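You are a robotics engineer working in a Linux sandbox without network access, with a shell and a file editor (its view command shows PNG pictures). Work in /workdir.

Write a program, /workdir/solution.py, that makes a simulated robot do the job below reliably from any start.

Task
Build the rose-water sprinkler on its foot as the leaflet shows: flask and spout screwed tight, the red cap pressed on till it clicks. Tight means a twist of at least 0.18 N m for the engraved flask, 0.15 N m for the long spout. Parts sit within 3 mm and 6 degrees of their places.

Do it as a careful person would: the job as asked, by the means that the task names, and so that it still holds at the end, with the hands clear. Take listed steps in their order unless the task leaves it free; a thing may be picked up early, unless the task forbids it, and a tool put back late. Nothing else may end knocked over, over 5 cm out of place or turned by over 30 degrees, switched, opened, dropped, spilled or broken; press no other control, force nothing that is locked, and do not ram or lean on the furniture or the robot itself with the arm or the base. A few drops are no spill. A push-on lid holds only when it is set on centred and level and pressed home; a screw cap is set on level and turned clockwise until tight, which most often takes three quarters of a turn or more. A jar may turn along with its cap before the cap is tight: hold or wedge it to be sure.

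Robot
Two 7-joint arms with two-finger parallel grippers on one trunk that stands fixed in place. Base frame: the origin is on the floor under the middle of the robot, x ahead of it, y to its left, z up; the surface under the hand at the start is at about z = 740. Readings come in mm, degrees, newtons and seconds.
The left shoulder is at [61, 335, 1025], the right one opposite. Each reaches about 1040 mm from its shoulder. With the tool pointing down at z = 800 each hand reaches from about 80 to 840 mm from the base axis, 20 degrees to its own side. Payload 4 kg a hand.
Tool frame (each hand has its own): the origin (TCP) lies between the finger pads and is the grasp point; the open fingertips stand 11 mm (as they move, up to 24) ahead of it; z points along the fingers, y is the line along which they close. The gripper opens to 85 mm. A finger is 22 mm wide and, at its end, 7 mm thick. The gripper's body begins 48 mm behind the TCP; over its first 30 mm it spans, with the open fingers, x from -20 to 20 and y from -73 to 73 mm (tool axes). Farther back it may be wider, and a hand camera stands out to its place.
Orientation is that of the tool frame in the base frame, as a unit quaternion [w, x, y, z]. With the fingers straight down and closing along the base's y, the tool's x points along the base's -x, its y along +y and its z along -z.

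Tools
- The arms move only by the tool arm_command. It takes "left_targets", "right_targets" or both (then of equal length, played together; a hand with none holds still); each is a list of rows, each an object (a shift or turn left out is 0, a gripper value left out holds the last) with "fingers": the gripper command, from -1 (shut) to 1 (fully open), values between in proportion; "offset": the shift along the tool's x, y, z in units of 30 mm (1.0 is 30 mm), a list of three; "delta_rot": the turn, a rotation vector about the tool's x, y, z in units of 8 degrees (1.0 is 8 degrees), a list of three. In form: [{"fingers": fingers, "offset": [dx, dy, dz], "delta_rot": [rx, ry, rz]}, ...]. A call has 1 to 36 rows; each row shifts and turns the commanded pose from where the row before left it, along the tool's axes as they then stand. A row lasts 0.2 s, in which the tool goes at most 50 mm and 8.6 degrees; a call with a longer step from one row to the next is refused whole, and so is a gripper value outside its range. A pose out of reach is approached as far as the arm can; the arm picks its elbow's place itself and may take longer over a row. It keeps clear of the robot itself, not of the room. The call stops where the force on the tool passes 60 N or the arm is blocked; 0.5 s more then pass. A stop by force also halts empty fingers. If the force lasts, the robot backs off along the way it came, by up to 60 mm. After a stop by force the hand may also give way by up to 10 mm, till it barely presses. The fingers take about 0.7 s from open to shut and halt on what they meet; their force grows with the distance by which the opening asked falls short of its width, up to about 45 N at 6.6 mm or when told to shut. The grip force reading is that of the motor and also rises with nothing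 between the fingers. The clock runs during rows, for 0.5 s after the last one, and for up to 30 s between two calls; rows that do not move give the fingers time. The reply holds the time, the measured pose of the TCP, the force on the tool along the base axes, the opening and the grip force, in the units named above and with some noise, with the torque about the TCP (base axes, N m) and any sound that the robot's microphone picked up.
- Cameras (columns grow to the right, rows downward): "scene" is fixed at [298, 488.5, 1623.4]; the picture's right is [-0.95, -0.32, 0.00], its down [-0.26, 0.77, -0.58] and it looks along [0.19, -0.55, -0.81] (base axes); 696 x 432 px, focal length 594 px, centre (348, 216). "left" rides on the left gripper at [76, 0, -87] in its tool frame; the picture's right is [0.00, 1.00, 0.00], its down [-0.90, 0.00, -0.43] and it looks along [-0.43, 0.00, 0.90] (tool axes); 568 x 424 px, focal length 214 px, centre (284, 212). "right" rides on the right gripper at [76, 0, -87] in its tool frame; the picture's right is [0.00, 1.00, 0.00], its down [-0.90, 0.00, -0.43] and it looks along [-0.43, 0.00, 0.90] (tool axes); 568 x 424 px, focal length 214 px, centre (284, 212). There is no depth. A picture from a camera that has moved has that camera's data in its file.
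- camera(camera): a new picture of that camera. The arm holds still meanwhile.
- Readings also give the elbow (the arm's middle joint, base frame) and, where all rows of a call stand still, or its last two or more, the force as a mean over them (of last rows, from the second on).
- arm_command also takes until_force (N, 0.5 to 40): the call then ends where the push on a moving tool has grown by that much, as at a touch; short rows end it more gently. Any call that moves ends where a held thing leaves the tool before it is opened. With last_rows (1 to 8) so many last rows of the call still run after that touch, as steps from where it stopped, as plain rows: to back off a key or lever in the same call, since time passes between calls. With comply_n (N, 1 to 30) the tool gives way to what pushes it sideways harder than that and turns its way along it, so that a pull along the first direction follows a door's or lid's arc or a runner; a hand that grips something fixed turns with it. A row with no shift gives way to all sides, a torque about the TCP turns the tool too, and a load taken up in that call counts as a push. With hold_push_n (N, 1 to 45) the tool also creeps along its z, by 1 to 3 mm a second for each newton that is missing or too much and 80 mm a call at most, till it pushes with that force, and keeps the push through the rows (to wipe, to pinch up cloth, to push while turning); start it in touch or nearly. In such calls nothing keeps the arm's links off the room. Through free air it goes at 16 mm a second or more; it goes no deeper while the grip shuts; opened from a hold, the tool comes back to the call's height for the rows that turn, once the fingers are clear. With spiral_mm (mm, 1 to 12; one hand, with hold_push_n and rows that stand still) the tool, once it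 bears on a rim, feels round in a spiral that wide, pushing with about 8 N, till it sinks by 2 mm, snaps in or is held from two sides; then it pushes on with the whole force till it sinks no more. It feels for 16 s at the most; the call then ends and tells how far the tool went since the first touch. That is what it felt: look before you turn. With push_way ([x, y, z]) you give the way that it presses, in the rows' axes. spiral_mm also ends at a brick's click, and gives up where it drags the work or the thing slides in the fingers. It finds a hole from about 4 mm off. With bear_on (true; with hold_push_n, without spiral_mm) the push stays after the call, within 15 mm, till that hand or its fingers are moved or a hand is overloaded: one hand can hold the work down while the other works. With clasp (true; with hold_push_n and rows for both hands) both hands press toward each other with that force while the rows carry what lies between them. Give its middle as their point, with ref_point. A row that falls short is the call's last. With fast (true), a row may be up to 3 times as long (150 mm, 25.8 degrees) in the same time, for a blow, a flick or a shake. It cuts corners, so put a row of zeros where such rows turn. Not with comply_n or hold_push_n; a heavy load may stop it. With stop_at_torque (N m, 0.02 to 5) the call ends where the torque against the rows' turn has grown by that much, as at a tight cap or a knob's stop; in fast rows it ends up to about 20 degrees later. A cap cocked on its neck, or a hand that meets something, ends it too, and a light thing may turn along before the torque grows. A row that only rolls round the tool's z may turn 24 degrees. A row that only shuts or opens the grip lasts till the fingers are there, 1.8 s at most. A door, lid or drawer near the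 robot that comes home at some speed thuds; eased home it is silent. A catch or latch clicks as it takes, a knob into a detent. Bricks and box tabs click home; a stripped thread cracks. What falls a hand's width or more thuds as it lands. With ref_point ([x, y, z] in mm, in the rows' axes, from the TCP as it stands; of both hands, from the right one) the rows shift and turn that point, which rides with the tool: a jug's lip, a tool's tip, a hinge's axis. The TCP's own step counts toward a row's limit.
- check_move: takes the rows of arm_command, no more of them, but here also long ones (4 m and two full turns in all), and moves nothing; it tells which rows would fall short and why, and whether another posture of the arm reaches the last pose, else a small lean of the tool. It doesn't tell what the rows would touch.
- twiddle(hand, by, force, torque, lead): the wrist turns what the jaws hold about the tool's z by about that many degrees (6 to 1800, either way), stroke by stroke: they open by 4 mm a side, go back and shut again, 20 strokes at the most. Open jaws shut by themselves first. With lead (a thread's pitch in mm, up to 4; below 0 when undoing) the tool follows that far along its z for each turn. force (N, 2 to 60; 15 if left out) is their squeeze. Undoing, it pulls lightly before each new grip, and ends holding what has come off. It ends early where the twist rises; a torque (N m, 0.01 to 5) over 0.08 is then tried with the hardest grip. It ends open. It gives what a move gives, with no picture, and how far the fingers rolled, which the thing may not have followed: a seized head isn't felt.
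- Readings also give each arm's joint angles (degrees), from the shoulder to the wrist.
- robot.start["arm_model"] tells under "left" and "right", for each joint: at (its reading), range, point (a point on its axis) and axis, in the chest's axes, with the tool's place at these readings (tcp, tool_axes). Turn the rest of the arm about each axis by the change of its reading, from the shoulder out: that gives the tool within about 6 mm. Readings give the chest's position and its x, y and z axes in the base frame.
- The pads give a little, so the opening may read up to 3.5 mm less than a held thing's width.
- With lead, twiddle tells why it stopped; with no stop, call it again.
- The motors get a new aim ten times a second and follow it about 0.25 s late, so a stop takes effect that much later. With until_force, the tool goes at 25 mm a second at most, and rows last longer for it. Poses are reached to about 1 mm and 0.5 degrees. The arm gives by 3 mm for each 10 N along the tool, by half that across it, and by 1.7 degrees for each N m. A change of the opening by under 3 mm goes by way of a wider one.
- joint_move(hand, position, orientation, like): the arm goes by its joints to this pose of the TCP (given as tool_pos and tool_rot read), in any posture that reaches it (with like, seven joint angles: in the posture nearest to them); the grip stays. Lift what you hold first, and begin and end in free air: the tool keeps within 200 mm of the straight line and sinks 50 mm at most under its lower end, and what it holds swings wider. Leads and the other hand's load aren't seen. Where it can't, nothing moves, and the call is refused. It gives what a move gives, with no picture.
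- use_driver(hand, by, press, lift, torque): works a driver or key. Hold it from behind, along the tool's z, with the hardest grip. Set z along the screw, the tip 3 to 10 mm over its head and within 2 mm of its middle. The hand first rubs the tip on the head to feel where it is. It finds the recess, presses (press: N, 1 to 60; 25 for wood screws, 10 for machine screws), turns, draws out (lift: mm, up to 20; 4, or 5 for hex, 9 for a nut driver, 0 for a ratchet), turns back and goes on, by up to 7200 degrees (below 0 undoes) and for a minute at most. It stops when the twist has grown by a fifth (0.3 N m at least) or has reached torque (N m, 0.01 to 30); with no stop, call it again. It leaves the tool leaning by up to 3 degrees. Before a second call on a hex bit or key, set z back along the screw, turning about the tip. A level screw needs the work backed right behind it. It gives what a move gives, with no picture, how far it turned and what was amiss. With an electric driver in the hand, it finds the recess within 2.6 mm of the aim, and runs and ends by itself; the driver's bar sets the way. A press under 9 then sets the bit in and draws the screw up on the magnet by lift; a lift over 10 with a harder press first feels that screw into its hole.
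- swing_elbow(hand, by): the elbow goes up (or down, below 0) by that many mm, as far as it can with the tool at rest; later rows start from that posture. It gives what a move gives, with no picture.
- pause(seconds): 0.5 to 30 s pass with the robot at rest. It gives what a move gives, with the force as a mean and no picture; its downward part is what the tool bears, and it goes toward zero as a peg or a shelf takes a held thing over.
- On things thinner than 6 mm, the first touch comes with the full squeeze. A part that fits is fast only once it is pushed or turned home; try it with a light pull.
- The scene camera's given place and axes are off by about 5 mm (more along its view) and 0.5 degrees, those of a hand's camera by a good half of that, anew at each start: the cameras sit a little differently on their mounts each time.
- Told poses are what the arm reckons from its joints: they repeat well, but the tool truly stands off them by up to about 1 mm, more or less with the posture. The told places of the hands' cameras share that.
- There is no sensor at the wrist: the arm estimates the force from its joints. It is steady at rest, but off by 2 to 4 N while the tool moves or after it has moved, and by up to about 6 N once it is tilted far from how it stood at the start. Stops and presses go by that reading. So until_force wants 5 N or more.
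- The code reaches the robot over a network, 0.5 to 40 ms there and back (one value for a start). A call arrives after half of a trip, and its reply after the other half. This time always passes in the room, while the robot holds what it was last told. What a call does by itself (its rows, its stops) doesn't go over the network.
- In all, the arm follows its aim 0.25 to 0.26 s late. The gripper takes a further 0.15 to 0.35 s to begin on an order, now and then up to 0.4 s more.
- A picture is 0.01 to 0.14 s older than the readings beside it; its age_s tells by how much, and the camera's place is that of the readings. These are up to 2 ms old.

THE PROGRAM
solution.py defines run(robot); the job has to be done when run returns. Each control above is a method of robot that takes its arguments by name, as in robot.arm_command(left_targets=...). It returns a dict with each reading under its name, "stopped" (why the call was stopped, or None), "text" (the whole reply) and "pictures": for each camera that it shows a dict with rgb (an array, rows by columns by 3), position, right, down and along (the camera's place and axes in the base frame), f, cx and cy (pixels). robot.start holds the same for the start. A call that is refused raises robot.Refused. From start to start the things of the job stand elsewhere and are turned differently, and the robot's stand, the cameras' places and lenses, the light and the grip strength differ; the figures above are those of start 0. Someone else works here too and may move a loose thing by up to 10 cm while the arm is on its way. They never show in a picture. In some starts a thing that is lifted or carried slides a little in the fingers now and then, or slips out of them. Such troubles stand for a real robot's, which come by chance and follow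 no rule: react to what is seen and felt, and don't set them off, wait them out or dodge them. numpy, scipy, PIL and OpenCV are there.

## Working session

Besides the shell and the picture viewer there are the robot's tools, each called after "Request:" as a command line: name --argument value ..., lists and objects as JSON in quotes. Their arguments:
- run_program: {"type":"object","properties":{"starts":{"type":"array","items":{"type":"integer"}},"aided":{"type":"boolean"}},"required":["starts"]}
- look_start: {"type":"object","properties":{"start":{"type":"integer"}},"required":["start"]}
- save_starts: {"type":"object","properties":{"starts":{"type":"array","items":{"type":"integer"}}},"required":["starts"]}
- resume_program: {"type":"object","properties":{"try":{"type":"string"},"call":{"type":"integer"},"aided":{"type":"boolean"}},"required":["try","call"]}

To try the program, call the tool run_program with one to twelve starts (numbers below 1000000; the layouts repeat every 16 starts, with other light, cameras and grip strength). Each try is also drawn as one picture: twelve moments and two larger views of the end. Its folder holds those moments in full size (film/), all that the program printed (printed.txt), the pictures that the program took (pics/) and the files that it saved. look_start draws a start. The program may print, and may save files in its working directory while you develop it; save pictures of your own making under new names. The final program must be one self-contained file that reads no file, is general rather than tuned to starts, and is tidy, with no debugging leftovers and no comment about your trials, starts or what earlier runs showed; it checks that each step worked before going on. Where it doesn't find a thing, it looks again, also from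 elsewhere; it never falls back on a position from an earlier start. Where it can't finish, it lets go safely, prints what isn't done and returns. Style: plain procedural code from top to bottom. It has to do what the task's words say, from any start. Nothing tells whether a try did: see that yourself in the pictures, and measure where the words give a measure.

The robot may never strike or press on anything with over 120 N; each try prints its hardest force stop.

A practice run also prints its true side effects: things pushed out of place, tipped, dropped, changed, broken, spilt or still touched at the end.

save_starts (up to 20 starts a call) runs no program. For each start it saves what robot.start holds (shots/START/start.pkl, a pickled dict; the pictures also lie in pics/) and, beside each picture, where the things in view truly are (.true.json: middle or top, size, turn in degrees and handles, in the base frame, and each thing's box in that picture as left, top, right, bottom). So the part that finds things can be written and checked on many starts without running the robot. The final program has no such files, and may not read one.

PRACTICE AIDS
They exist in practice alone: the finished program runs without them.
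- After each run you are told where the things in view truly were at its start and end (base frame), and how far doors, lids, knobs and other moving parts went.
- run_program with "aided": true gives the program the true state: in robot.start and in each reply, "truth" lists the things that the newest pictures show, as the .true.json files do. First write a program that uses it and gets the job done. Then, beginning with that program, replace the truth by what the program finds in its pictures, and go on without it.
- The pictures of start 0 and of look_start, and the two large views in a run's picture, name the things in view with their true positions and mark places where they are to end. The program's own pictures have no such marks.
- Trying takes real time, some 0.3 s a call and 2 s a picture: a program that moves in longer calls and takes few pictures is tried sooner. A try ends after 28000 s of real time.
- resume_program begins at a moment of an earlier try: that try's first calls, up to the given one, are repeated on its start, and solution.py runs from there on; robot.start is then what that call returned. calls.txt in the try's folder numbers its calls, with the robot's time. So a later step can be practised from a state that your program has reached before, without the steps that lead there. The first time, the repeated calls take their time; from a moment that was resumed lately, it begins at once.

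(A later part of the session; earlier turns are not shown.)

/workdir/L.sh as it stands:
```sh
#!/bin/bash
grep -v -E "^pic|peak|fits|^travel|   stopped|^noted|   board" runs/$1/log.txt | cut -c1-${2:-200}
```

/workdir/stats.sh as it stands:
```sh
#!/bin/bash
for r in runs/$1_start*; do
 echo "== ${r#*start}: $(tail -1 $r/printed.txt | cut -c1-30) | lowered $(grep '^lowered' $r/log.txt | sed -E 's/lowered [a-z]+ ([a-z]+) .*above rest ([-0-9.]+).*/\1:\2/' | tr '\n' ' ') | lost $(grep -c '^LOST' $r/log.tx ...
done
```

Request:
run_program --starts '[80,81,82,83,84,85,86,87,89,90,93,55]' --aided true

```text
start 80: the program ran to its end; ended at 723 s after 214 calls; force stops 0; side effects: none; picture: runs/018_start80/film.png
truly, at the start (base frame, mm): fluted cup middle [458.0, -109.0, 758.0], turned -166.0 degrees; blue ring middle [350.0, 29.0, 746.0], turned -165.0 degrees; engraved flask middle [455.0, 191.0, 792.0], turned -103.0 degrees; long spout middle [565.0, -170.0, 806.0], turned -90.0 degrees; red cap middle [419.0, 45.0, 764.0], turned -128.0 degrees; tumbler middle [575.0, -382.0, 769.0], turned -90.0 degrees; sprinkler foot middle [515.0, -20.0, 779.0], turned -90.0 degrees; red work board middle [515.0, -20.0, 751.0], turned -90.0 degrees; tumbler middle [656.0, -382.0, 769.0], turned -90.0 degrees; tumbler middle [575.0, -463.0, 769.0], turned -90.0 degrees; tumbler middle [656.0, -463.0, 769.0], turned -90.0 degrees; sprinkler leaflet middle [845.0, -78.0, 873.0], turned -89.0 degrees; tumbler middle [575.0, -544.0, 769.0], turned -90.0 degrees
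truly, at the end (base frame, mm): blue ring middle [516.0, -20.0, 864.0], turned -139.0 degrees; engraved flask middle [515.0, -20.0, 838.0], turned -143.0 degrees; long spout middle [515.0, -20.0, 924.0], turned -92.0 degrees; red cap middle [515.0, -20.0, 982.0], turned 168.0 degrees; tumbler middle [575.0, -463.0, 769.0], turned -90.0 degrees; brown carton left bottom flap middle [388.0, -690.0, 748.0], turned to 0.0 degrees (shut 90.0, open 0.0); tumbler middle [575.0, -544.0, 769.0], turned -90.0 degrees; tumbler middle [575.0, -382.0, 769.0], turned -90.0 degrees; brown carton left wall middle [465.0, -690.0, 748.0], turned to 2.0 degrees (shut 90.0, open 0.0); brown carton front bottom flap middle [384.0, -720.0, 742.0], turned to 0.0 degrees (shut 90.0, open 0.0); brown carton middle [465.0, -720.0, 742.0], turned -90.0 degrees; brown carton left top flap middle [543.0, -690.0, 748.0], turned to 0.0 degrees (shut 90.0, open 0.0); tumbler middle [656.0, -463.0, 769.0], turned -90.0 degrees; tumbler middle [656.0, -544.0, 769.0], turned -90.0 degrees; tumbler middle [656.0, -382.0, 769.0], turned -90.0 degrees; brown carton front top flap middle [547.0, -720.0, 742.0], turned to 0.0 degrees (shut 90.0, open 0.0)
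truly, parts that move: brown carton left bottom flap turns from 90 (shut) to 0 (open) degrees: 0 at the start, 0 to 0 on the way, 0 at the end; brown carton left wall turns from 90 (shut) to 0 (open) degrees: 2 at the start, 2 to 2 on the way, 2 at the end; brown carton front bottom flap turns from 90 (shut) to 0 (open) degrees: 0 at the start, 0 to 0 on the way, 0 at the end; brown carton left top flap turns from 90 (shut) to 0 (open) degrees: 0 at the start, 0 to 0 on the way, 0 at the end; brown carton front top flap turns from 90 (shut) to 0 (open) degrees: 0 at the start, 0 to 0 on the way, 0 at the end
The sprinkler is built.

start 81: the program ran to its end; ended at 774 s after 225 calls; force stops 0; side effects: none; picture: runs/018_start81/film.png
truly, at the start (base frame, mm): fluted cup middle [315.0, 208.0, 758.0], turned 38.0 degrees; blue ring middle [417.0, -13.0, 758.0], turned -152.0 degrees; engraved flask middle [533.0, 40.0, 792.0], turned 180.0 degrees; long spout middle [465.0, -70.0, 806.0], turned -90.0 degrees; red cap middle [341.0, -164.0, 764.0], turned -14.0 degrees; tumbler middle [475.0, -282.0, 769.0], turned -90.0 degrees; tumbler middle [556.0, -282.0, 769.0], turned -90.0 degrees; sprinkler foot middle [415.0, 80.0, 779.0], turned -90.0 degrees; tumbler middle [475.0, -363.0, 769.0], turned -90.0 degrees; red work board middle [415.0, 80.0, 751.0], turned -90.0 degrees; tumbler middle [556.0, -363.0, 769.0], turned -90.0 degrees; tumbler middle [475.0, -444.0, 769.0], turned -90.0 degrees; tumbler middle [556.0, -444.0, 769.0], turned -90.0 degrees; sprinkler leaflet middle [748.0, 54.0, 873.0], turned -108.0 degrees
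truly, at the end (base frame, mm): fluted cup middle [415.0, 80.0, 792.0], turned 26.0 degrees; blue ring middle [415.0, 80.0, 864.0], turned -141.0 degrees; engraved flask middle [415.0, 80.0, 838.0], turned 153.0 degrees; long spout middle [415.0, 80.0, 924.0], turned 93.0 degrees; red cap middle [415.0, 80.0, 982.0], turned -30.0 degrees; tumbler middle [475.0, -444.0, 769.0], turned -90.0 degrees; brown carton left wall middle [365.0, -590.0, 748.0], turned to 2.0 degrees (shut 90.0, open 0.0); brown carton left bottom flap middle [288.0, -590.0, 748.0], turned to 0.0 degrees (shut 90.0, open 0.0); tumbler middle [475.0, -363.0, 769.0], turned -90.0 degrees; brown carton left top flap middle [442.0, -590.0, 748.0], turned to 0.0 degrees (shut 90.0, open 0.0); brown carton middle [365.0, -620.0, 742.0], turned -90.0 degrees; brown carton front bottom flap middle [284.0, -620.0, 742.0], turned to 0.0 degrees (shut 90.0, open 0.0); brown carton front top flap middle [446.0, -620.0, 742.0], turned to 0.0 degrees (shut 90.0, open 0.0); tumbler middle [556.0, -444.0, 769.0], turned -90.0 degrees; tumbler middle [475.0, -282.0, 769.0], turned -90.0 degrees; shipping label middle [593.0, -570.0, 815.0], turned -90.0 degrees
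truly, parts that move: brown carton left wall turns from 90 (shut) to 0 (open) degrees: 2 at the start, 2 to 2 on the way, 2 at the end; brown carton left bottom flap turns from 90 (shut) to 0 (open) degrees: 0 at the start, 0 to 0 on the way, 0 at the end; brown carton left top flap turns from 90 (shut) to 0 (open) degrees: 0 at the start, 0 to 0 on the way, 0 at the end; brown carton front bottom flap turns from 90 (shut) to 0 (open) degrees: 0 at the start, 0 to 0 on the way, 0 at the end; brown carton front top flap turns from 90 (shut) to 0 (open) degrees: 0 at the start, 0 to 0 on the way, 0 at the end
The sprinkler is built.

start 82: the program ran to its end; ended at 867 s after 273 calls; force stops 0; side effects: none; picture: runs/018_start82/film.png
truly, at the start (base frame, mm): fluted cup middle [530.0, 239.0, 758.0], turned -122.0 degrees; blue ring middle [594.0, -198.0, 758.0], turned -14.0 degrees; engraved flask middle [693.0, 134.0, 769.0], turned 95.0 degrees; long spout middle [565.0, -120.0, 806.0], turned -90.0 degrees; red cap middle [691.0, -115.0, 752.0], turned 73.0 degrees; tumbler middle [575.0, -332.0, 769.0], turned -90.0 degrees; tumbler middle [575.0, -413.0, 769.0], turned -90.0 degrees; tumbler middle [656.0, -332.0, 769.0], turned -90.0 degrees; sprinkler foot middle [515.0, 30.0, 779.0], turned -90.0 degrees; red work board middle [515.0, 30.0, 751.0], turned -90.0 degrees; tumbler middle [656.0, -413.0, 769.0], turned -90.0 degrees; tumbler middle [575.0, -494.0, 769.0], turned -90.0 degrees; tumbler middle [656.0, -494.0, 769.0], turned -90.0 degrees; sprinkler leaflet middle [827.0, 30.0, 873.0], turned -88.0 degrees
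truly, at the end (base frame, mm): blue ring middle [515.0, 30.0, 864.0], turned -2.0 degrees; engraved flask middle [515.0, 30.0, 838.0], turned -3.0 degrees; long spout middle [515.0, 30.0, 924.0], turned -93.0 degrees; red cap middle [515.0, 30.0, 982.0], turned -42.0 degrees; brown carton left bottom flap middle [388.0, -640.0, 748.0], turned to 0.0 degrees (shut 90.0, open 0.0); brown carton front bottom flap middle [384.0, -670.0, 742.0], turned to 0.0 degrees (shut 90.0, open 0.0); brown carton left wall middle [465.0, -640.0, 748.0], turned to 2.0 degrees (shut 90.0, open 0.0); tumbler middle [575.0, -494.0, 769.0], turned -90.0 degrees; tumbler middle [575.0, -413.0, 769.0], turned -90.0 degrees; brown carton middle [465.0, -670.0, 742.0], turned -90.0 degrees; tumbler middle [575.0, -332.0, 769.0], turned -90.0 degrees; brown carton left top flap middle [543.0, -640.0, 748.0], turned to 0.0 degrees (shut 90.0, open 0.0); brown carton front top flap middle [547.0, -670.0, 742.0], turned to 0.0 degrees (shut 90.0, open 0.0); tumbler middle [656.0, -494.0, 769.0], turned -90.0 degrees; tumbler middle [656.0, -413.0, 769.0], turned -90.0 degrees; tumbler middle [656.0, -332.0, 769.0], turned -90.0 degrees
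truly, parts that move: brown carton left bottom flap turns from 90 (shut) to 0 (open) degrees: 0 at the start, 0 to 0 on the way, 0 at the end; brown carton front bottom flap turns from 90 (shut) to 0 (open) degrees: 0 at the start, 0 to 0 on the way, 0 at the end; brown carton left wall turns from 90 (shut) to 0 (open) degrees: 2 at the start, 2 to 2 on the way, 2 at the end; brown carton left top flap turns from 90 (shut) to 0 (open) degrees: 0 at the start, 0 to 0 on the way, 0 at the end; brown carton front top flap turns from 90 (shut) to 0 (open) degrees: 0 at the start, 0 to 0 on the way, 0 at the end
The sprinkler is built.

start 83: the program ran to its end; ended at 748 s after 229 calls; force stops 0; side effects: none; picture: runs/018_start83/film.png
truly, at the start (base frame, mm): fluted cup middle [545.0, -4.0, 758.0], turned -127.0 degrees; blue ring middle [511.0, 104.0, 758.0], turned 13.0 degrees; engraved flask middle [368.0, 157.0, 792.0], turned -173.0 degrees; long spout middle [515.0, -120.0, 806.0], turned -90.0 degrees; red cap middle [382.0, -212.0, 764.0], turned 91.0 degrees; sprinkler foot middle [465.0, 30.0, 779.0], turned -90.0 degrees; red work board middle [465.0, 30.0, 751.0], turned -90.0 degrees; tumbler middle [525.0, -332.0, 769.0], turned -90.0 degrees; tumbler middle [606.0, -332.0, 769.0], turned -90.0 degrees; tumbler middle [525.0, -413.0, 769.0], turned -90.0 degrees; sprinkler leaflet middle [772.0, -35.0, 873.0], turned -102.0 degrees; tumbler middle [606.0, -413.0, 769.0], turned -90.0 degrees; unfinished tray middle [675.0, 525.0, 761.0], turned -150.0 degrees; tumbler middle [525.0, -494.0, 769.0], turned -90.0 degrees
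truly, at the end (base frame, mm): fluted cup middle [465.0, 30.0, 792.0], turned -114.0 degrees; blue ring middle [465.0, 30.0, 864.0], turned 9.0 degrees; engraved flask middle [465.0, 30.0, 838.0], turned -45.0 degrees; long spout middle [465.0, 30.0, 924.0], turned -93.0 degrees; red cap middle [465.0, 30.0, 982.0], turned 91.0 degrees; brown carton left bottom flap middle [338.0, -640.0, 748.0], turned to 0.0 degrees (shut 90.0, open 0.0); tumbler middle [525.0, -494.0, 769.0], turned -90.0 degrees; tumbler middle [525.0, -413.0, 769.0], turned -90.0 degrees; brown carton left wall middle [415.0, -640.0, 748.0], turned to 2.0 degrees (shut 90.0, open 0.0); brown carton front bottom flap middle [334.0, -670.0, 742.0], turned to 0.0 degrees (shut 90.0, open 0.0); tumbler middle [525.0, -332.0, 769.0], turned -90.0 degrees; brown carton middle [415.0, -670.0, 742.0], turned -90.0 degrees; brown carton left top flap middle [493.0, -640.0, 748.0], turned to 0.0 degrees (shut 90.0, open 0.0); tumbler middle [606.0, -494.0, 769.0], turned -90.0 degrees; tumbler middle [606.0, -413.0, 769.0], turned -90.0 degrees; brown carton front top flap middle [497.0, -670.0, 742.0], turned to 0.0 degrees (shut 90.0, open 0.0)
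truly, parts that move: brown carton left bottom flap turns from 90 (shut) to 0 (open) degrees: 0 at the start, 0 to 0 on the way, 0 at the end; brown carton left wall turns from 90 (shut) to 0 (open) degrees: 2 at the start, 2 to 2 on the way, 2 at the end; brown carton front bottom flap turns from 90 (shut) to 0 (open) degrees: 0 at the start, 0 to 0 on the way, 0 at the end; brown carton left top flap turns from 90 (shut) to 0 (open) degrees: 0 at the start, 0 to 0 on the way, 0 at the end; brown carton front top flap turns from 90 (shut) to 0 (open) degrees: 0 at the start, 0 to 0 on the way, 0 at the end; brown carton back wall turns from 90 (shut) to 0 (open) degrees: 178 at the start, 178 to 178 on the way, 178 at the end; brown carton back bottom flap turns from 90 (shut) to 0 (open) degrees: 0 at the start, 0 to 0 on the way, 0 at the end
The sprinkler is built.

start 84: the program ran to its end; ended at 784 s after 231 calls; force stops 0; side effects: none; picture: runs/018_start84/film.png
truly, at the start (base frame, mm): fluted cup middle [360.0, -142.0, 758.0], turned 58.0 degrees; blue ring middle [511.0, -31.0, 758.0], turned -93.0 degrees; engraved flask middle [498.0, 75.0, 792.0], turned 36.0 degrees; long spout middle [465.0, -220.0, 806.0], turned -90.0 degrees; red cap middle [593.0, -88.0, 752.0], turned 92.0 degrees; tumbler middle [475.0, -432.0, 769.0], turned -90.0 degrees; tumbler middle [556.0, -432.0, 769.0], turned -90.0 degrees; tumbler middle [475.0, -513.0, 769.0], turned -90.0 degrees; tumbler middle [556.0, -513.0, 769.0], turned -90.0 degrees; sprinkler foot middle [415.0, -70.0, 779.0], turned -90.0 degrees; red work board middle [415.0, -70.0, 751.0], turned -90.0 degrees; tumbler middle [475.0, -594.0, 769.0], turned -90.0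 degrees; tumbler middle [556.0, -594.0, 769.0], turned -90.0 degrees; sprinkler leaflet middle [748.0, -98.0, 873.0], turned -70.0 degrees; shipping label middle [593.0, -720.0, 815.0], turned -90.0 degrees
truly, at the end (base frame, mm): fluted cup middle [415.0, -70.0, 792.0], turned 56.0 degrees; blue ring middle [414.0, -70.0, 864.0], turned -142.0 degrees; engraved flask middle [415.0, -70.0, 838.0], turned -10.0 degrees; long spout middle [415.0, -70.0, 924.0], turned -90.0 degrees; red cap middle [415.0, -70.0, 982.0], turned 38.0 degrees; tumbler middle [475.0, -432.0, 769.0], turned -90.0 degrees; tumbler middle [475.0, -513.0, 769.0], turned -90.0 degrees; tumbler middle [475.0, -594.0, 769.0], turned -90.0 degrees; tumbler middle [556.0, -432.0, 769.0], turned -90.0 degrees; tumbler middle [556.0, -513.0, 769.0], turned -90.0 degrees; tumbler middle [556.0, -594.0, 769.0], turned -90.0 degrees; brown carton left wall middle [365.0, -740.0, 748.0], turned to 2.0 degrees (shut 90.0, open 0.0); brown carton left bottom flap middle [288.0, -740.0, 748.0], turned to 0.0 degrees (shut 90.0, open 0.0); brown carton left top flap middle [443.0, -740.0, 748.0], turned to 0.0 degrees (shut 90.0, open 0.0); unfinished tray middle [625.0, 425.0, 761.0], turned -150.0 degrees; brown carton middle [365.0, -770.0, 742.0], turned -90.0 degrees
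truly, parts that move: brown carton left wall turns from 90 (shut) to 0 (open) degrees: 2 at the start, 2 to 2 on the way, 2 at the end; brown carton left bottom flap turns from 90 (shut) to 0 (open) degrees: 0 at the start, 0 to 0 on the way, 0 at the end; brown carton left top flap turns from 90 (shut) to 0 (open) degrees: 0 at the start, 0 to 0 on the way, 0 at the end; brown carton front bottom flap turns from 90 (shut) to 0 (open) degrees: 0 at the start, 0 to 0 on the way, 0 at the end
The sprinkler is built.

start 85: the program ran to its end; ended at 898 s after 290 calls; force stops 0; side effects: none; picture: runs/018_start85/film.png
truly, at the start (base frame, mm): fluted cup middle [382.0, 253.0, 758.0], turned -52.0 degrees; blue ring middle [538.0, -26.0, 758.0], turned 108.0 degrees; engraved flask middle [675.0, 75.0, 766.0], turned -86.0 degrees; long spout middle [515.0, -70.0, 806.0], turned -90.0 degrees; red cap middle [525.0, -175.0, 764.0], turned -83.0 degrees; tumbler middle [525.0, -282.0, 769.0], turned -90.0 degrees; tumbler middle [606.0, -282.0, 769.0], turned -90.0 degrees; tumbler middle [525.0, -363.0, 769.0], turned -90.0 degrees; tumbler middle [606.0, -363.0, 769.0], turned -90.0 degrees; sprinkler foot middle [465.0, 80.0, 779.0], turned -90.0 degrees; tumbler middle [525.0, -444.0, 769.0], turned -90.0 degrees; red work board middle [465.0, 80.0, 751.0], turned -90.0 degrees; tumbler middle [606.0, -444.0, 769.0], turned -90.0 degrees; shipping label middle [643.0, -570.0, 815.0], turned -90.0 degrees
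truly, at the end (base frame, mm): fluted cup middle [465.0, 81.0, 792.0], turned -54.0 degrees; blue ring middle [465.0, 80.0, 864.0], turned 121.0 degrees; engraved flask middle [465.0, 80.0, 838.0], turned -48.0 degrees; long spout middle [465.0, 80.0, 924.0], turned -93.0 degrees; red cap middle [465.0, 80.0, 982.0], turned -28.0 degrees; brown carton left bottom flap middle [338.0, -590.0, 748.0], turned to 0.0 degrees (shut 90.0, open 0.0); brown carton left wall middle [415.0, -590.0, 748.0], turned to 2.0 degrees (shut 90.0, open 0.0); brown carton front bottom flap middle [334.0, -620.0, 742.0], turned to 0.0 degrees (shut 90.0, open 0.0); tumbler middle [525.0, -444.0, 769.0], turned -90.0 degrees; brown carton middle [415.0, -620.0, 742.0], turned -90.0 degrees; tumbler middle [525.0, -363.0, 769.0], turned -90.0 degrees; brown carton left top flap middle [493.0, -590.0, 748.0], turned to 0.0 degrees (shut 90.0, open 0.0); brown carton front top flap middle [497.0, -620.0, 742.0], turned to 0.0 degrees (shut 90.0, open 0.0); tumbler middle [525.0, -282.0, 769.0], turned -90.0 degrees; tumbler middle [606.0, -444.0, 769.0], turned -90.0 degrees; shipping label middle [643.0, -570.0, 815.0], turned -90.0 degrees
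truly, parts that move: brown carton left bottom flap turns from 90 (shut) to 0 (open) degrees: 0 at the start, 0 to 0 on the way, 0 at the end; brown carton left wall turns from 90 (shut) to 0 (open) degrees: 2 at the start, 2 to 2 on the way, 2 at the end; brown carton front bottom flap turns from 90 (shut) to 0 (open) degrees: 0 at the start, 0 to 0 on the way, 0 at the end; brown carton left top flap turns from 90 (shut) to 0 (open) degrees: 0 at the start, 0 to 0 on the way, 0 at the end; brown carton front top flap turns from 90 (shut) to 0 (open) degrees: 0 at the start, 0 to 0 on the way, 0 at the end; brown carton back wall turns from 90 (shut) to 0 (open) degrees: 178 at the start, 178 to 178 on the way, 178 at the end
The sprinkler is built.

start 86: the program ran to its end; ended at 797 s after 261 calls; force stops 0; side effects: none; picture: runs/018_start86/film.png
truly, at the start (base frame, mm): fluted cup middle [454.0, 81.0, 758.0], turned -135.0 degrees; blue ring middle [619.0, -162.0, 758.0], turned -51.0 degrees; engraved flask middle [711.0, -14.0, 781.0], turned 68.0 degrees; long spout middle [615.0, -220.0, 806.0], turned -90.0 degrees; red cap middle [467.0, -65.0, 764.0], turned 16.0 degrees; sprinkler foot middle [565.0, -70.0, 779.0], turned -90.0 degrees; tumbler middle [625.0, -432.0, 769.0], turned -90.0 degrees; red work board middle [565.0, -70.0, 751.0], turned -90.0 degrees; tumbler middle [706.0, -432.0, 769.0], turned -90.0 degrees; tumbler middle [625.0, -513.0, 769.0], turned -90.0 degrees; tumbler middle [706.0, -513.0, 769.0], turned -90.0 degrees; tumbler middle [625.0, -594.0, 769.0], turned -90.0 degrees
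truly, at the end (base frame, mm): blue ring middle [566.0, -70.0, 864.0], turned -16.0 degrees; engraved flask middle [565.0, -70.0, 838.0], turned 41.0 degrees; long spout middle [565.0, -70.0, 924.0], turned -96.0 degrees; red cap middle [565.0, -70.0, 982.0], turned -138.0 degrees; tumbler middle [625.0, -432.0, 769.0], turned -90.0 degrees; tumbler middle [625.0, -513.0, 769.0], turned -90.0 degrees; brown carton left bottom flap middle [438.0, -740.0, 748.0], turned to 0.0 degrees (shut 90.0, open 0.0); tumbler middle [625.0, -594.0, 769.0], turned -90.0 degrees; brown carton front bottom flap middle [434.0, -770.0, 742.0], turned to 0.0 degrees (shut 90.0, open 0.0); brown carton left wall middle [515.0, -740.0, 748.0], turned to 2.0 degrees (shut 90.0, open 0.0); brown carton middle [515.0, -770.0, 742.0], turned -90.0 degrees
truly, parts that move: brown carton left bottom flap turns from 90 (shut) to 0 (open) degrees: 0 at the start, 0 to 0 on the way, 0 at the end; brown carton front bottom flap turns from 90 (shut) to 0 (open) degrees: 0 at the start, 0 to 0 on the way, 0 at the end; brown carton left wall turns from 90 (shut) to 0 (open) degrees: 2 at the start, 2 to 2 on the way, 2 at the end
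The sprinkler is built.

start 87: the program ran to its end; ended at 761 s after 226 calls; force stops 0; side effects: none; picture: runs/018_start87/film.png
truly, at the start (base frame, mm): fluted cup middle [553.0, 143.0, 758.0], turned 89.0 degrees; blue ring middle [668.0, -29.0, 746.0], turned -143.0 degrees; engraved flask middle [696.0, -213.0, 767.0], turned 91.0 degrees; long spout middle [565.0, -220.0, 806.0], turned -90.0 degrees; red cap middle [425.0, -62.0, 764.0], turned -91.0 degrees; sprinkler foot middle [515.0, -70.0, 779.0], turned -90.0 degrees; red work board middle [515.0, -70.0, 751.0], turned -90.0 degrees; tumbler middle [575.0, -432.0, 769.0], turned -90.0 degrees; tumbler middle [656.0, -432.0, 769.0], turned -90.0 degrees; tumbler middle [575.0, -513.0, 769.0], turned -90.0 degrees; tumbler middle [656.0, -513.0, 769.0], turned -90.0 degrees
truly, at the end (base frame, mm): fluted cup middle [514.0, -70.0, 792.0], turned 88.0 degrees; blue ring middle [516.0, -69.0, 864.0], turned -161.0 degrees; engraved flask middle [515.0, -70.0, 838.0], turned 178.0 degrees; long spout middle [515.0, -70.0, 924.0], turned -97.0 degrees; red cap middle [515.0, -70.0, 982.0], turned -106.0 degrees; tumbler middle [575.0, -432.0, 769.0], turned -90.0 degrees; tumbler middle [575.0, -513.0, 769.0], turned -90.0 degrees; tumbler middle [575.0, -594.0, 769.0], turned -90.0 degrees; brown carton left bottom flap middle [388.0, -740.0, 748.0], turned to 0.0 degrees (shut 90.0, open 0.0); brown carton left wall middle [465.0, -740.0, 748.0], turned to 2.0 degrees (shut 90.0, open 0.0); brown carton front bottom flap middle [384.0, -770.0, 742.0], turned to 0.0 degrees (shut 90.0, open 0.0); tumbler middle [656.0, -432.0, 769.0], turned -90.0 degrees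; tumbler middle [656.0, -513.0, 769.0], turned -90.0 degrees; brown carton middle [465.0, -770.0, 742.0], turned -90.0 degrees; tumbler middle [656.0, -594.0, 769.0], turned -90.0 degrees; brown carton left top flap middle [543.0, -740.0, 748.0], turned to 0.0 degrees (shut 90.0, open 0.0)
truly, parts that move: brown carton left bottom flap turns from 90 (shut) to 0 (open) degrees: 0 at the start, 0 to 0 on the way, 0 at the end; brown carton left wall turns from 90 (shut) to 0 (open) degrees: 2 at the start, 2 to 2 on the way, 2 at the end; brown carton front bottom flap turns from 90 (shut) to 0 (open) degrees: 0 at the start, 0 to 0 on the way, 0 at the end; brown carton left top flap turns from 90 (shut) to 0 (open) degrees: 0 at the start, 0 to 0 on the way, 0 at the end
The sprinkler is built.

start 89: the program ran to its end; ended at 822 s after 233 calls; force stops 0; side effects: none; picture: runs/018_start89/film.png
truly, at the start (base frame, mm): fluted cup middle [611.0, 30.0, 758.0], turned 85.0 degrees; blue ring middle [574.0, -60.0, 758.0], turned 32.0 degrees; engraved flask middle [426.0, 170.0, 792.0], turned 29.0 degrees; long spout middle [565.0, -120.0, 806.0], turned -90.0 degrees; red cap middle [490.0, -49.0, 764.0], turned -2.0 degrees; sprinkler foot middle [515.0, 30.0, 779.0], turned -90.0 degrees; red work board middle [515.0, 30.0, 751.0], turned -90.0 degrees; tumbler middle [575.0, -332.0, 769.0], turned -90.0 degrees; tumbler middle [656.0, -332.0, 769.0], turned -90.0 degrees; tumbler middle [575.0, -413.0, 769.0], turned -90.0 degrees
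truly, at the end (base frame, mm): fluted cup middle [514.0, 30.0, 792.0], turned 84.0 degrees; blue ring middle [516.0, 30.0, 864.0], turned 39.0 degrees; engraved flask middle [515.0, 30.0, 838.0], turned 2.0 degrees; long spout middle [515.0, 30.0, 924.0], turned 95.0 degrees; red cap middle [515.0, 30.0, 982.0], turned -3.0 degrees; brown carton left bottom flap middle [388.0, -640.0, 748.0], turned to 0.0 degrees (shut 90.0, open 0.0); brown carton front bottom flap middle [384.0, -670.0, 742.0], turned to 0.0 degrees (shut 90.0, open 0.0); brown carton left wall middle [465.0, -640.0, 748.0], turned to 2.0 degrees (shut 90.0, open 0.0); tumbler middle [575.0, -494.0, 769.0], turned -90.0 degrees; tumbler middle [575.0, -413.0, 769.0], turned -90.0 degrees; brown carton middle [465.0, -670.0, 742.0], turned -90.0 degrees; tumbler middle [575.0, -332.0, 769.0], turned -90.0 degrees; brown carton left top flap middle [542.0, -640.0, 748.0], turned to 0.0 degrees (shut 90.0, open 0.0); brown carton front top flap middle [546.0, -670.0, 742.0], turned to 0.0 degrees (shut 90.0, open 0.0); tumbler middle [656.0, -494.0, 769.0], turned -90.0 degrees; tumbler middle [656.0, -413.0, 769.0], turned -90.0 degrees
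truly, parts that move: brown carton left bottom flap turns from 90 (shut) to 0 (open) degrees: 0 at the start, 0 to 0 on the way, 0 at the end; brown carton front bottom flap turns from 90 (shut) to 0 (open) degrees: 0 at the start, 0 to 0 on the way, 0 at the end; brown carton left wall turns from 90 (shut) to 0 (open) degrees: 2 at the start, 2 to 2 on the way, 2 at the end; brown carton left top flap turns from 90 (shut) to 0 (open) degrees: 0 at the start, 0 to 0 on the way, 0 at the end; brown carton front top flap turns from 90 (shut) to 0 (open) degrees: 0 at the start, 0 to 0 on the way, 0 at the end
The sprinkler is built.

start 90: the program ran to its end; ended at 751 s after 227 calls; force stops 0; side effects: none; picture: runs/018_start90/film.png
truly, at the start (base frame, mm): fluted cup middle [417.0, 272.0, 758.0], turned -64.0 degrees; blue ring middle [450.0, -115.0, 758.0], turned -92.0 degrees; engraved flask middle [621.0, 234.0, 792.0], turned -134.0 degrees; long spout middle [565.0, -70.0, 806.0], turned -90.0 degrees; red cap middle [397.0, 179.0, 764.0], turned -25.0 degrees; tumbler middle [575.0, -282.0, 769.0], turned -90.0 degrees; tumbler middle [656.0, -282.0, 769.0], turned -90.0 degrees; tumbler middle [575.0, -363.0, 769.0], turned -90.0 degrees; sprinkler foot middle [515.0, 80.0, 779.0], turned -90.0 degrees; red work board middle [515.0, 80.0, 751.0], turned -90.0 degrees; tumbler middle [656.0, -363.0, 769.0], turned -90.0 degrees; sprinkler leaflet middle [834.0, -46.0, 873.0], turned -84.0 degrees; tumbler middle [575.0, -444.0, 769.0], turned -90.0 degrees; unfinished tray middle [725.0, 575.0, 761.0], turned -150.0 degrees; tumbler middle [656.0, -444.0, 769.0], turned -90.0 degrees
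truly, at the end (base frame, mm): fluted cup middle [515.0, 80.0, 792.0], turned -127.0 degrees; blue ring middle [515.0, 81.0, 864.0], turned -67.0 degrees; engraved flask middle [515.0, 80.0, 838.0], turned -169.0 degrees; long spout middle [515.0, 80.0, 924.0], turned -59.0 degrees; red cap middle [515.0, 80.0, 982.0], turned -11.0 degrees; brown carton left bottom flap middle [388.0, -590.0, 748.0], turned to 0.0 degrees (shut 90.0, open 0.0); brown carton front bottom flap middle [384.0, -620.0, 742.0], turned to 0.0 degrees (shut 90.0, open 0.0); brown carton left wall middle [465.0, -590.0, 748.0], turned to 2.0 degrees (shut 90.0, open 0.0); brown carton middle [465.0, -620.0, 742.0], turned -90.0 degrees; tumbler middle [575.0, -444.0, 769.0], turned -90.0 degrees; brown carton left top flap middle [543.0, -590.0, 748.0], turned to 0.0 degrees (shut 90.0, open 0.0); tumbler middle [575.0, -363.0, 769.0], turned -90.0 degrees; brown carton back bottom flap middle [384.0, -760.0, 751.0], turned to 0.0 degrees (shut 90.0, open 0.0); tumbler middle [575.0, -282.0, 769.0], turned -90.0 degrees; tumbler middle [656.0, -444.0, 769.0], turned -90.0 degrees; brown carton back wall middle [465.0, -760.0, 751.0], turned to 178.0 degrees (shut 90.0, open 0.0)
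truly, parts that move: brown carton left bottom flap turns from 90 (shut) to 0 (open) degrees: 0 at the start, 0 to 0 on the way, 0 at the end; brown carton front bottom flap turns from 90 (shut) to 0 (open) degrees: 0 at the start, 0 to 0 on the way, 0 at the end; brown carton left wall turns from 90 (shut) to 0 (open) degrees: 2 at the start, 2 to 2 on the way, 2 at the end; brown carton left top flap turns from 90 (shut) to 0 (open) degrees: 0 at the start, 0 to 0 on the way, 0 at the end; brown carton front top flap turns from 90 (shut) to 0 (open) degrees: 0 at the start, 0 to 0 on the way, 0 at the end; brown carton back bottom flap turns from 90 (shut) to 0 (open) degrees: 0 at the start, 0 to 0 on the way, 0 at the end; brown carton back wall turns from 90 (shut) to 0 (open) degrees: 178 at the start, 178 to 178 on the way, 178 at the end
The sprinkler is built.

start 93: the program ran to its end; ended at 662 s after 203 calls; force stops 0; side effects: none; picture: runs/018_start93/film.png
truly, at the start (base frame, mm): fluted cup middle [366.0, -102.0, 758.0], turned 54.0 degrees; blue ring middle [549.0, -111.0, 758.0], turned -149.0 degrees; engraved flask middle [545.0, 63.0, 792.0], turned -109.0 degrees; long spout middle [515.0, -220.0, 806.0], turned -90.0 degrees; red cap middle [348.0, 15.0, 764.0], turned 73.0 degrees; sprinkler foot middle [465.0, -70.0, 779.0], turned -90.0 degrees; red work board middle [465.0, -70.0, 751.0], turned -90.0 degrees; tumbler middle [525.0, -432.0, 769.0], turned -90.0 degrees; tumbler middle [606.0, -432.0, 769.0], turned -90.0 degrees
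truly, at the end (base frame, mm): fluted cup middle [465.0, -70.0, 792.0], turned 38.0 degrees; blue ring middle [464.0, -70.0, 864.0], turned -122.0 degrees; engraved flask middle [465.0, -70.0, 838.0], turned -149.0 degrees; long spout middle [465.0, -70.0, 924.0], turned -91.0 degrees; red cap middle [465.0, -70.0, 982.0], turned 112.0 degrees; tumbler middle [525.0, -432.0, 769.0], turned -90.0 degrees; tumbler middle [525.0, -513.0, 769.0], turned -90.0 degrees; tumbler middle [525.0, -594.0, 769.0], turned -90.0 degrees; tumbler middle [606.0, -432.0, 769.0], turned -90.0 degrees; tumbler middle [606.0, -513.0, 769.0], turned -90.0 degrees; brown carton left bottom flap middle [338.0, -740.0, 748.0], turned to 0.0 degrees (shut 90.0, open 0.0); brown carton left wall middle [415.0, -740.0, 748.0], turned to 2.0 degrees (shut 90.0, open 0.0); tumbler middle [606.0, -594.0, 769.0], turned -90.0 degrees; brown carton front bottom flap middle [334.0, -770.0, 742.0], turned to 0.0 degrees (shut 90.0, open 0.0); brown carton left top flap middle [492.0, -740.0, 748.0], turned to 0.0 degrees (shut 90.0, open 0.0); brown carton middle [415.0, -770.0, 742.0], turned -90.0 degrees
truly, parts that move: brown carton left bottom flap turns from 90 (shut) to 0 (open) degrees: 0 at the start, 0 to 0 on the way, 0 at the end; brown carton left wall turns from 90 (shut) to 0 (open) degrees: 2 at the start, 2 to 2 on the way, 2 at the end; brown carton front bottom flap turns from 90 (shut) to 0 (open) degrees: 0 at the start, 0 to 0 on the way, 0 at the end; brown carton left top flap turns from 90 (shut) to 0 (open) degrees: 0 at the start, 0 to 0 on the way, 0 at the end
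The sprinkler is built.

start 55: the program ran to its end; ended at 658 s after 198 calls; force stops 0; side effects: none; picture: runs/018_start55/film.png
truly, at the start (base frame, mm): fluted cup middle [553.0, 143.0, 758.0], turned 89.0 degrees; blue ring middle [668.0, -29.0, 746.0], turned -143.0 degrees; engraved flask middle [696.0, -213.0, 767.0], turned 91.0 degrees; long spout middle [565.0, -220.0, 806.0], turned -90.0 degrees; red cap middle [425.0, -62.0, 764.0], turned -91.0 degrees; sprinkler foot middle [515.0, -70.0, 779.0], turned -90.0 degrees; red work board middle [515.0, -70.0, 751.0], turned -90.0 degrees; tumbler middle [575.0, -432.0, 769.0], turned -90.0 degrees; tumbler middle [656.0, -432.0, 769.0], turned -90.0 degrees; tumbler middle [575.0, -513.0, 769.0], turned -90.0 degrees; sprinkler leaflet middle [863.0, -39.0, 873.0], turned -102.0 degrees; tumbler middle [656.0, -513.0, 769.0], turned -90.0 degrees; tumbler middle [575.0, -594.0, 769.0], turned -90.0 degrees; unfinished tray middle [725.0, 425.0, 761.0], turned -150.0 degrees
truly, at the end (base frame, mm): fluted cup middle [516.0, -70.0, 792.0], turned 58.0 degrees; blue ring middle [516.0, -69.0, 864.0], turned -147.0 degrees; engraved flask middle [515.0, -70.0, 838.0], turned -178.0 degrees; long spout middle [515.0, -70.0, 924.0], turned -97.0 degrees; red cap middle [515.0, -70.0, 982.0], turned -118.0 degrees; tumbler middle [575.0, -432.0, 769.0], turned -90.0 degrees; tumbler middle [575.0, -513.0, 769.0], turned -90.0 degrees; tumbler middle [575.0, -594.0, 769.0], turned -90.0 degrees; brown carton left bottom flap middle [388.0, -740.0, 748.0], turned to 0.0 degrees (shut 90.0, open 0.0); brown carton left wall middle [465.0, -740.0, 748.0], turned to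 2.0 degrees (shut 90.0, open 0.0); brown carton front bottom flap middle [384.0, -770.0, 742.0], turned to 0.0 degrees (shut 90.0, open 0.0); tumbler middle [656.0, -432.0, 769.0], turned -90.0 degrees; tumbler middle [656.0, -513.0, 769.0], turned -90.0 degrees; brown carton middle [465.0, -770.0, 742.0], turned -90.0 degrees; tumbler middle [656.0, -594.0, 769.0], turned -90.0 degrees; brown carton left top flap middle [543.0, -740.0, 748.0], turned to 0.0 degrees (shut 90.0, open 0.0)
truly, parts that move: brown carton left bottom flap turns from 90 (shut) to 0 (open) degrees: 0 at the start, 0 to 0 on the way, 0 at the end; brown carton left wall turns from 90 (shut) to 0 (open) degrees: 2 at the start, 2 to 2 on the way, 2 at the end; brown carton front bottom flap turns from 90 (shut) to 0 (open) degrees: 0 at the start, 0 to 0 on the way, 0 at the end; brown carton left top flap turns from 90 (shut) to 0 (open) degrees: 0 at the start, 0 to 0 on the way, 0 at the end
The sprinkler is built.
```

```bash
cd /workdir; ./stats.sh 018 | cut -c1-260; for s in 80 81 89; do echo == $s; ./L.sh 018_start$s 150 | grep -E "INJECT|DECOY|^close|LOST|put down|handed|missed|on stack|plan" | grep -v -E "cap|ring" | cut -c1-130; done
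```

```text
== 55: The sprinkler is built. | lowered cup:-0.7 flask:-0.0 ring:-0.7 spout:-0.2 cap:0.1  | lost 0 ref 0 noway 0 miss 0 | turned 1064.0 1081.0  | grip 39.0 | minstack 0.34 0.34 
== 80: The sprinkler is built. | lowered cup:-0.1 flask:1.1 ring:0.7 spout:0.4 cap:-1.0  | lost 1 ref 0 noway 0 miss 0 | turned 1089.0 1075.0  | grip 38.3 | minstack 0.36 0.40 
== 81: The sprinkler is built. | lowered cup:-0.6 flask:0.1 ring:-0.0 spout:-0.8 cap:-0.3  | lost 0 ref 0 noway 0 miss 1 | turned 1091.0 1073.0  | grip 28.1 | minstack 0.00 0.00 
== 82: The sprinkler is built. | lowered cup:-0.0 flask:1.2 ring:-0.5 spout:0.5 cap:-0.1  | lost 1 ref 0 noway 0 miss 0 | turned 1075.0 1075.0  | grip 30.7 | minstack 0.12 0.13 
== 83: The sprinkler is built. | lowered cup:0.5 flask:0.5 ring:-0.9 spout:0.0 cap:-0.4  | lost 1 ref 0 noway 0 miss 0 | turned 1089.0 1070.0  | grip 25.5 | minstack 0.00 0.00 
== 84: The sprinkler is built. | lowered cup:0.5 flask:-0.5 ring:0.6 spout:-0.7 cap:-0.5  | lost 1 ref 0 noway 0 miss 1 | turned 1090.0 1110.0  | grip 21.6 | minstack 0.02 0.04 
== 85: The sprinkler is built. | lowered cup:-0.3 flask:0.2 ring:0.5 spout:-0.4 cap:-0.6  | lost 2 ref 0 noway 0 miss 0 | turned 1086.0 1081.0  | grip 24.2 | minstack 0.01 0.02 
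== 86: The sprinkler is built. | lowered cup:-0.5 flask:-0.1 ring:-0.1 spout:0.0 cap:0.4  | lost 2 ref 0 noway 0 miss 1 | turned 1101.0 1052.0  | grip 38.4 | minstack 0.35 0.40 
== 87: The sprinkler is built. | lowered cup:-0.2 flask:-0.6 ring:-1.2 spout:0.0 cap:-1.6  | lost 0 ref 0 noway 0 miss 1 | turned 1096.0 1064.0  | grip 41.3 | minstack 0.37 0.38 
== 89: The sprinkler is built. | lowered cup:-0.1 flask:1.0 ring:-0.9 spout:-0.9 cap:0.4  | lost 0 ref 0 noway 0 miss 1 | turned 1089.0 1079.0  | grip 39.4 | minstack 0.00 0.00 
== 90: The sprinkler is built. | lowered cup:0.3 flask:-0.6 ring:-0.9 spout:-0.7 cap:-0.0  | lost 2 ref 0 noway 0 miss 1 | turned 1064.0 1215.0  | grip 23.6 | minstack 0.38 0.44 
== 93: The sprinkler is built. | lowered cup:-0.1 flask:0.4 ring:0.1 spout:3.3 spout:-0.3 cap:0.6  | lost 2 ref 0 noway 0 miss 0 | turned 1082.0 1091.0  | grip 22.8 | minstack 0.39 0.40 
== 80
INJECT 80 {'flip'} /workdir/runs/018_start80
close fluted cup 2 mid [ 458.3 -109.5  758. ] tilt 0 az 0 merit 0.86 TRUE [458.0, -109.0, 758.0] tilt 0
plan fluted cup right stage 0 grips 37 [3.  4.5 4.7 4.7 5.7 6.2 6.2 6.8]
INJECTED flip
handed left 43.7 44.5 [0.6, 1.4, 1.4] [0.7, 0.6, -5.9]
put down fluted cup namespace(place=array([588.1, 187.9, 757.1]), axis=array([-0.2,  0.3,  0.9])) stopped in row 11 (left hand): t
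close fluted cup 2 mid [586.9 190.4 758. ] tilt 0 az 0 merit 0.36 TRUE [587.0, 189.0, 758.0] tilt 180
close fluted cup 2 mid [587.1 190.7 758. ] tilt 0 az 0 merit 0.35 TRUE [587.0, 189.0, 758.0] tilt 180
plan fluted cup left stage 0 grips 37 [2.9 4.4 4.6 4.6 5.7 6.1 6.1 6.6]
handed right 43.3 44.5 [-1.0, -0.8, 0.0] [1.4, -1.2, -5.7]
LOST fluted cup namespace(place=array([ 445.6, -107.1,  777.6]), axis=array([-0.1, -0.4,  0.9])) stopped in row 22 (right hand): t
close fluted cup 2 mid [ 442.2 -101.4  758. ] tilt 0 az 0 merit 0.77 TRUE [442.0, -101.0, 758.0] tilt 0
plan fluted cup right stage 0 grips 37 [3.1 4.6 4.8 4.8 5.8 6.2 6.3 6.8]
on stack fluted cup miss 0.8 mid [515.5 -20.4 792. ] tilt 0 az 7 merit 0.52 TRUE [516.0, -19.0, 792.0] tilt 0
close engraved flask 2 mid [455.3 192.6 792.5] tilt 0 az 0 merit 0.66 TRUE [455.0, 191.0, 792.0] tilt 0
plan engraved flask left stage 0 grips 63 [3.9 5.4 5.6 5.6 6.3 6.4 6.7 7.1]
on stack engraved flask miss 0.6 mid [514.9 -18.9 842.5] tilt 0 az 152 merit 0.66 TRUE [514.0, -20.0, 843.0] tilt 0
on stack engraved flask miss 1.3 mid [516.4 -19.1 838.4] tilt 0 az 147 merit 0.64 TRUE [515.0, -20.0, 838.0] tilt 0
close long spout 2 mid [ 565.4 -170.5  806. ] tilt 0 az 0 merit 0.60 TRUE [565.0, -170.0, 806.0] tilt 0
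plan long spout right stage 0 grips 63 [2.9 4.4 4.6 4.6 5.5 5.3 5.7 6.1]
on stack long spout miss 0.4 mid [514.  -20.9 928.5] tilt 0 az -63 merit 0.45 TRUE [515.0, -20.0, 928.0] tilt 0
on stack long spout miss 0.2 mid [514.9 -19.4 924. ] tilt 0 az 36 merit 0.40 TRUE [515.0, -19.0, 924.0] tilt 0
on stack long spout miss 0.7 mid [514.9 -19.3 924. ] tilt 0 az 2 merit 0.36 TRUE [515.0, -20.0, 924.0] tilt 0
== 81
INJECT 81 {'tumbler', 'early spout'} /workdir/runs/018_start81
close fluted cup 2 mid [315.7 207.3 758. ] tilt 0 az -0 merit 0.73 TRUE [315.0, 208.0, 758.0] tilt 0
plan fluted cup left stage 0 grips 37 [6.9 8.3 8.4 8.6 8.5 9.4 9.4 9.8]
missed fluted cup [ 0.8 -0.3  0.4] 0.0 None
close fluted cup 2 mid [377.4 224.7 758. ] tilt 0 az 0 merit 0.73 TRUE [377.0, 225.0, 758.0] tilt 0
close fluted cup 2 mid [378.1 224.2 758. ] tilt 0 az 0 merit 0.84 TRUE [377.0, 225.0, 758.0] tilt 0
plan fluted cup left stage 0 grips 37 [4.9 6.4 6.5 6.7 7.6 7.7 7.9 8.2]
on stack fluted cup miss 0.6 mid [414.7  78.1 792. ] tilt 0 az -136 merit 0.51 TRUE [415.0, 80.0, 792.0] tilt 0
INJECTED tumbler
close engraved flask 2 None
on stack engraved flask miss 2.2 mid [414.3  78.6 842.5] tilt 0 az -25 merit 0.00 TRUE [533.0, 40.0, 792.0] tilt 0
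on stack engraved flask miss 2.1 mid [415.7  79.7 842.5] tilt 0 az 26 merit 0.00 TRUE [533.0, 40.0, 792.0] tilt 0
close engraved flask 2 mid [533.5  38.5 792.5] tilt 0 az 0 merit 0.60 TRUE [533.0, 40.0, 792.0] tilt 0
plan engraved flask left stage 0 grips 63 [3.1 4.6 4.8 4.7 5.5 5.4 5.8 6.2]
on stack engraved flask miss 0.5 mid [415.3  78.5 842.5] tilt 0 az 117 merit 0.68 TRUE [414.0, 80.0, 843.0] tilt 0
on stack engraved flask miss 1.2 mid [415.9  78.3 838.4] tilt 0 az 145 merit 0.58 TRUE [415.0, 80.0, 838.0] tilt 0
close long spout 2 mid [464.2 -69.8 806. ] tilt 0 az 0 merit 0.52 TRUE [465.0, -70.0, 806.0] tilt 0
plan long spout right stage 0 grips 63 [3.3 4.8 5.  5.  5.9 5.7 6.  6.5]
INJECTED early spout
put down long spout namespace(place=array([ 482.1, -125. ,  776.5]), axis=array([ 0., -0.,  1.])) stopped in row 3 (right hand): t
close long spout 2 mid [ 481.1 -132.5  762.9] tilt 93 az -79 merit 0.31 TRUE [481.0, -133.0, 763.0] tilt 94
close long spout 2 mid [ 481.4 -132.   762.9] tilt 93 az -78 merit 0.33 TRUE [481.0, -133.0, 763.0] tilt 94
plan long spout right stage 0 grips 54 [18.3 21.2 18.6 18.6 19.6 21.6 19.1 22.3]
on stack long spout miss 1.2 mid [413.2  80.2 928.5] tilt 0 az -146 merit 0.39 TRUE [415.0, 80.0, 928.0] tilt 0
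on stack long spout miss 0.9 mid [414.6  79.9 924. ] tilt 0 az 51 merit 0.44 TRUE [415.0, 80.0, 924.0] tilt 0
on stack long spout miss 0.7 mid [413.7  80.9 924. ] tilt 0 az -29 merit 0.43 TRUE [415.0, 80.0, 924.0] tilt 0
== 89
INJECT 89 {'tumbler', 'late spout'} /workdir/runs/018_start89
close fluted cup 2 mid [610.6  29.3 758. ] tilt 0 az -0 merit 0.67 TRUE [611.0, 30.0, 758.0] tilt 0
plan fluted cup left stage 0 grips 37 [2.9 4.4 4.6 4.7 5.6 6.1 6.2 7. ]
on stack fluted cup miss 0.7 mid [514.2  28.5 792.1] tilt 0 az -159 merit 0.64 TRUE [514.0, 30.0, 792.0] tilt 0
INJECTED tumbler
close engraved flask 2 None
on stack engraved flask miss 3.4 mid [515.7  27.7 842.5] tilt 0 az -78 merit 0.00 TRUE [426.0, 170.0, 792.0] tilt 0
on stack engraved flask miss 1.9 mid [516.7  30.9 842.5] tilt 0 az -67 merit 0.00 TRUE [426.0, 170.0, 792.0] tilt 0
close engraved flask 2 mid [426.  169.  792.5] tilt 0 az 0 merit 0.62 TRUE [426.0, 170.0, 792.0] tilt 0
plan engraved flask left stage 0 grips 63 [3.7 5.2 5.3 5.3 6.  6.1 6.4 6.8]
on stack engraved flask miss 0.7 mid [515.2  28.9 842.5] tilt 0 az 133 merit 0.60 TRUE [515.0, 30.0, 843.0] tilt 0
on stack engraved flask miss 0.5 mid [515.2  28.7 838.4] tilt 0 az 151 merit 0.54 TRUE [515.0, 30.0, 838.0] tilt 0
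close long spout 2 mid [ 565.2 -119.1  806. ] tilt 0 az 0 merit 0.55 TRUE [565.0, -120.0, 806.0] tilt 0
plan long spout right stage 0 grips 63 [3.1 4.6 4.7 4.7 5.4 5.4 5.8 6.2]
INJECTED late spout
put down long spout namespace(place=array([ 584.1, -180.1,  769.8]), axis=array([-0.,  0.,  1.])) stopped in row 4 (right hand): t
close long spout 2 mid [ 577.9 -192.3  762.8] tilt 93 az -99 merit 0.36 TRUE [578.0, -193.0, 763.0] tilt 94
close long spout 2 mid [ 577.8 -190.9  762.8] tilt 93 az -100 merit 0.37 TRUE [578.0, -193.0, 763.0] tilt 94
plan long spout right stage 0 grips 49 [20.  21.2 21.1 21.7 22.9 19.4 22.9 22.8]
on stack long spout miss 0.2 mid [514.8  30.9 928.5] tilt 0 az -72 merit 0.38 TRUE [515.0, 30.0, 928.0] tilt 0
on stack long spout miss 0.5 mid [514.8  30.5 924. ] tilt 1 az -7 merit 0.45 TRUE [515.0, 30.0, 924.0] tilt 0
on stack long spout miss 0.4 mid [514.6  31.2 924. ] tilt 0 az -21 merit 0.41 TRUE [515.0, 30.0, 924.0] tilt 0
```

```bash
cd /workdir; for s in 84 90 87; do grep -h -E "^twiddle|stroke|^bulb|turned|^press" runs/018_start$s/log.txt | cut -c1-330; echo; done; grep -h "stroke" runs/01[678]*/log.txt | grep -v twiddle | cut -c1-60 | awk '{print $4}' | tr '\n' ' '
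```

```text
twiddle [415.2 -70.2 838.9] 71.2 fingers rolled: 820.0 | strokes: 6
twiddle [414.6 -70.  839.4] 71.2 fingers rolled: 270.0 | strokes: 4 | stopped: the twist at the wrist rose to the torque asked for
   turned engraved flask 1090.0 ('TRUE', [415.0, -70.0, 838.0], 'yaw', -6.0, 'tilt', 0, 'flask yaw', -6.0)
twiddle [415.2 -70.  943.7] 22.8 fingers rolled: 960.0 | strokes: 6
twiddle [414.8 -70.2 943.3] 22.3 fingers rolled: 150.0 | strokes: 4 | stopped: the twist at the wrist rose to the torque asked for
   turned long spout 1110.0 ('TRUE', [415.0, -70.0, 924.0], 'yaw', -84.0, 'tilt', 0, 'flask yaw', -9.0)
bulb 25.6 21.7
   stroke [0.42, 0.04, 0.34] [0.4, 1.2, 0.3] 
   turned ('TRUE', [415.0, -70.0, 924.0], 'yaw', -90.0, 'tilt', 0, 'flask yaw', -10.0)
press 13 [415.2 -69.2 996.3] [-0.8, -0.5, 11.4] heard: snap

twiddle [514.8  80.1 838.8] 70.8 fingers rolled: 920.0 | strokes: 6
twiddle [515.3  80.2 839.3] 71.3 fingers rolled: 144.0 | strokes: 3 | stopped: the twist at the wrist rose to the torque asked for
   turned engraved flask 1064.0 ('TRUE', [515.0, 80.0, 838.0], 'yaw', -165.0, 'tilt', 0, 'flask yaw', -165.0)
twiddle [514.9  80.  943.5] 22.3 fingers rolled: 1030.0 | strokes: 6
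twiddle [515.1  80.7 944. ] 22.3 fingers rolled: 185.0 | strokes: 4 | stopped: the twist at the wrist rose to the torque asked for
   turned long spout 1215.0 ('TRUE', [515.0, 80.0, 924.0], 'yaw', -53.0, 'tilt', 0, 'flask yaw', -167.0)
bulb 26.1 23.7
   stroke [0.45, 0.16, 0.3] [-1.3, -1.0, 0.6] 
   turned ('TRUE', [515.0, 80.0, 924.0], 'yaw', -59.0, 'tilt', 0, 'flask yaw', -169.0)
press 13 [514.1  79.7 996.1] [-0.9, 1.4, 12.1] heard: snap

twiddle [515.2 -69.7 838.4] 70.7 fingers rolled: 800.0 | strokes: 5
twiddle [515.5 -70.1 839.3] 70.7 fingers rolled: 296.0 | strokes: 4 | stopped: the twist at the wrist rose to the torque asked for
   turned engraved flask 1096.0 ('TRUE', [515.0, -70.0, 838.0], 'yaw', -179.0, 'tilt', 0, 'flask yaw', -179.0)
twiddle [514.5 -69.9 944.5] 22.4 fingers rolled: 920.0 | strokes: 6
twiddle [514.  -69.9 944.3] 22.4 fingers rolled: 144.0 | strokes: 3 | stopped: the twist at the wrist rose to the torque asked for
   turned long spout 1064.0 ('TRUE', [515.0, -70.0, 924.0], 'yaw', -83.0, 'tilt', 0, 'flask yaw', -179.0)
bulb 25.9 41.8
   stroke [0.12, -0.12, 0.26] [1.2, 1.7, -1.2] 
   turned ('TRUE', [515.0, -70.0, 924.0], 'yaw', -97.0, 'tilt', 0, 'flask yaw', 178.0)

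-0.18] 0.34] 0.52] 0.39] -0.06] 0.2] 0.17] 0.29] 0.17] 0.05] 0.25] -0.16] 0.37] -0.11] 0.2] 0.14] 0.59] 0.47] 0.0] -0.23] 0.1] 0.28] 0.34] 0.47] 0.12] 0.26] -0.01] 0.3] 0.28] 
```

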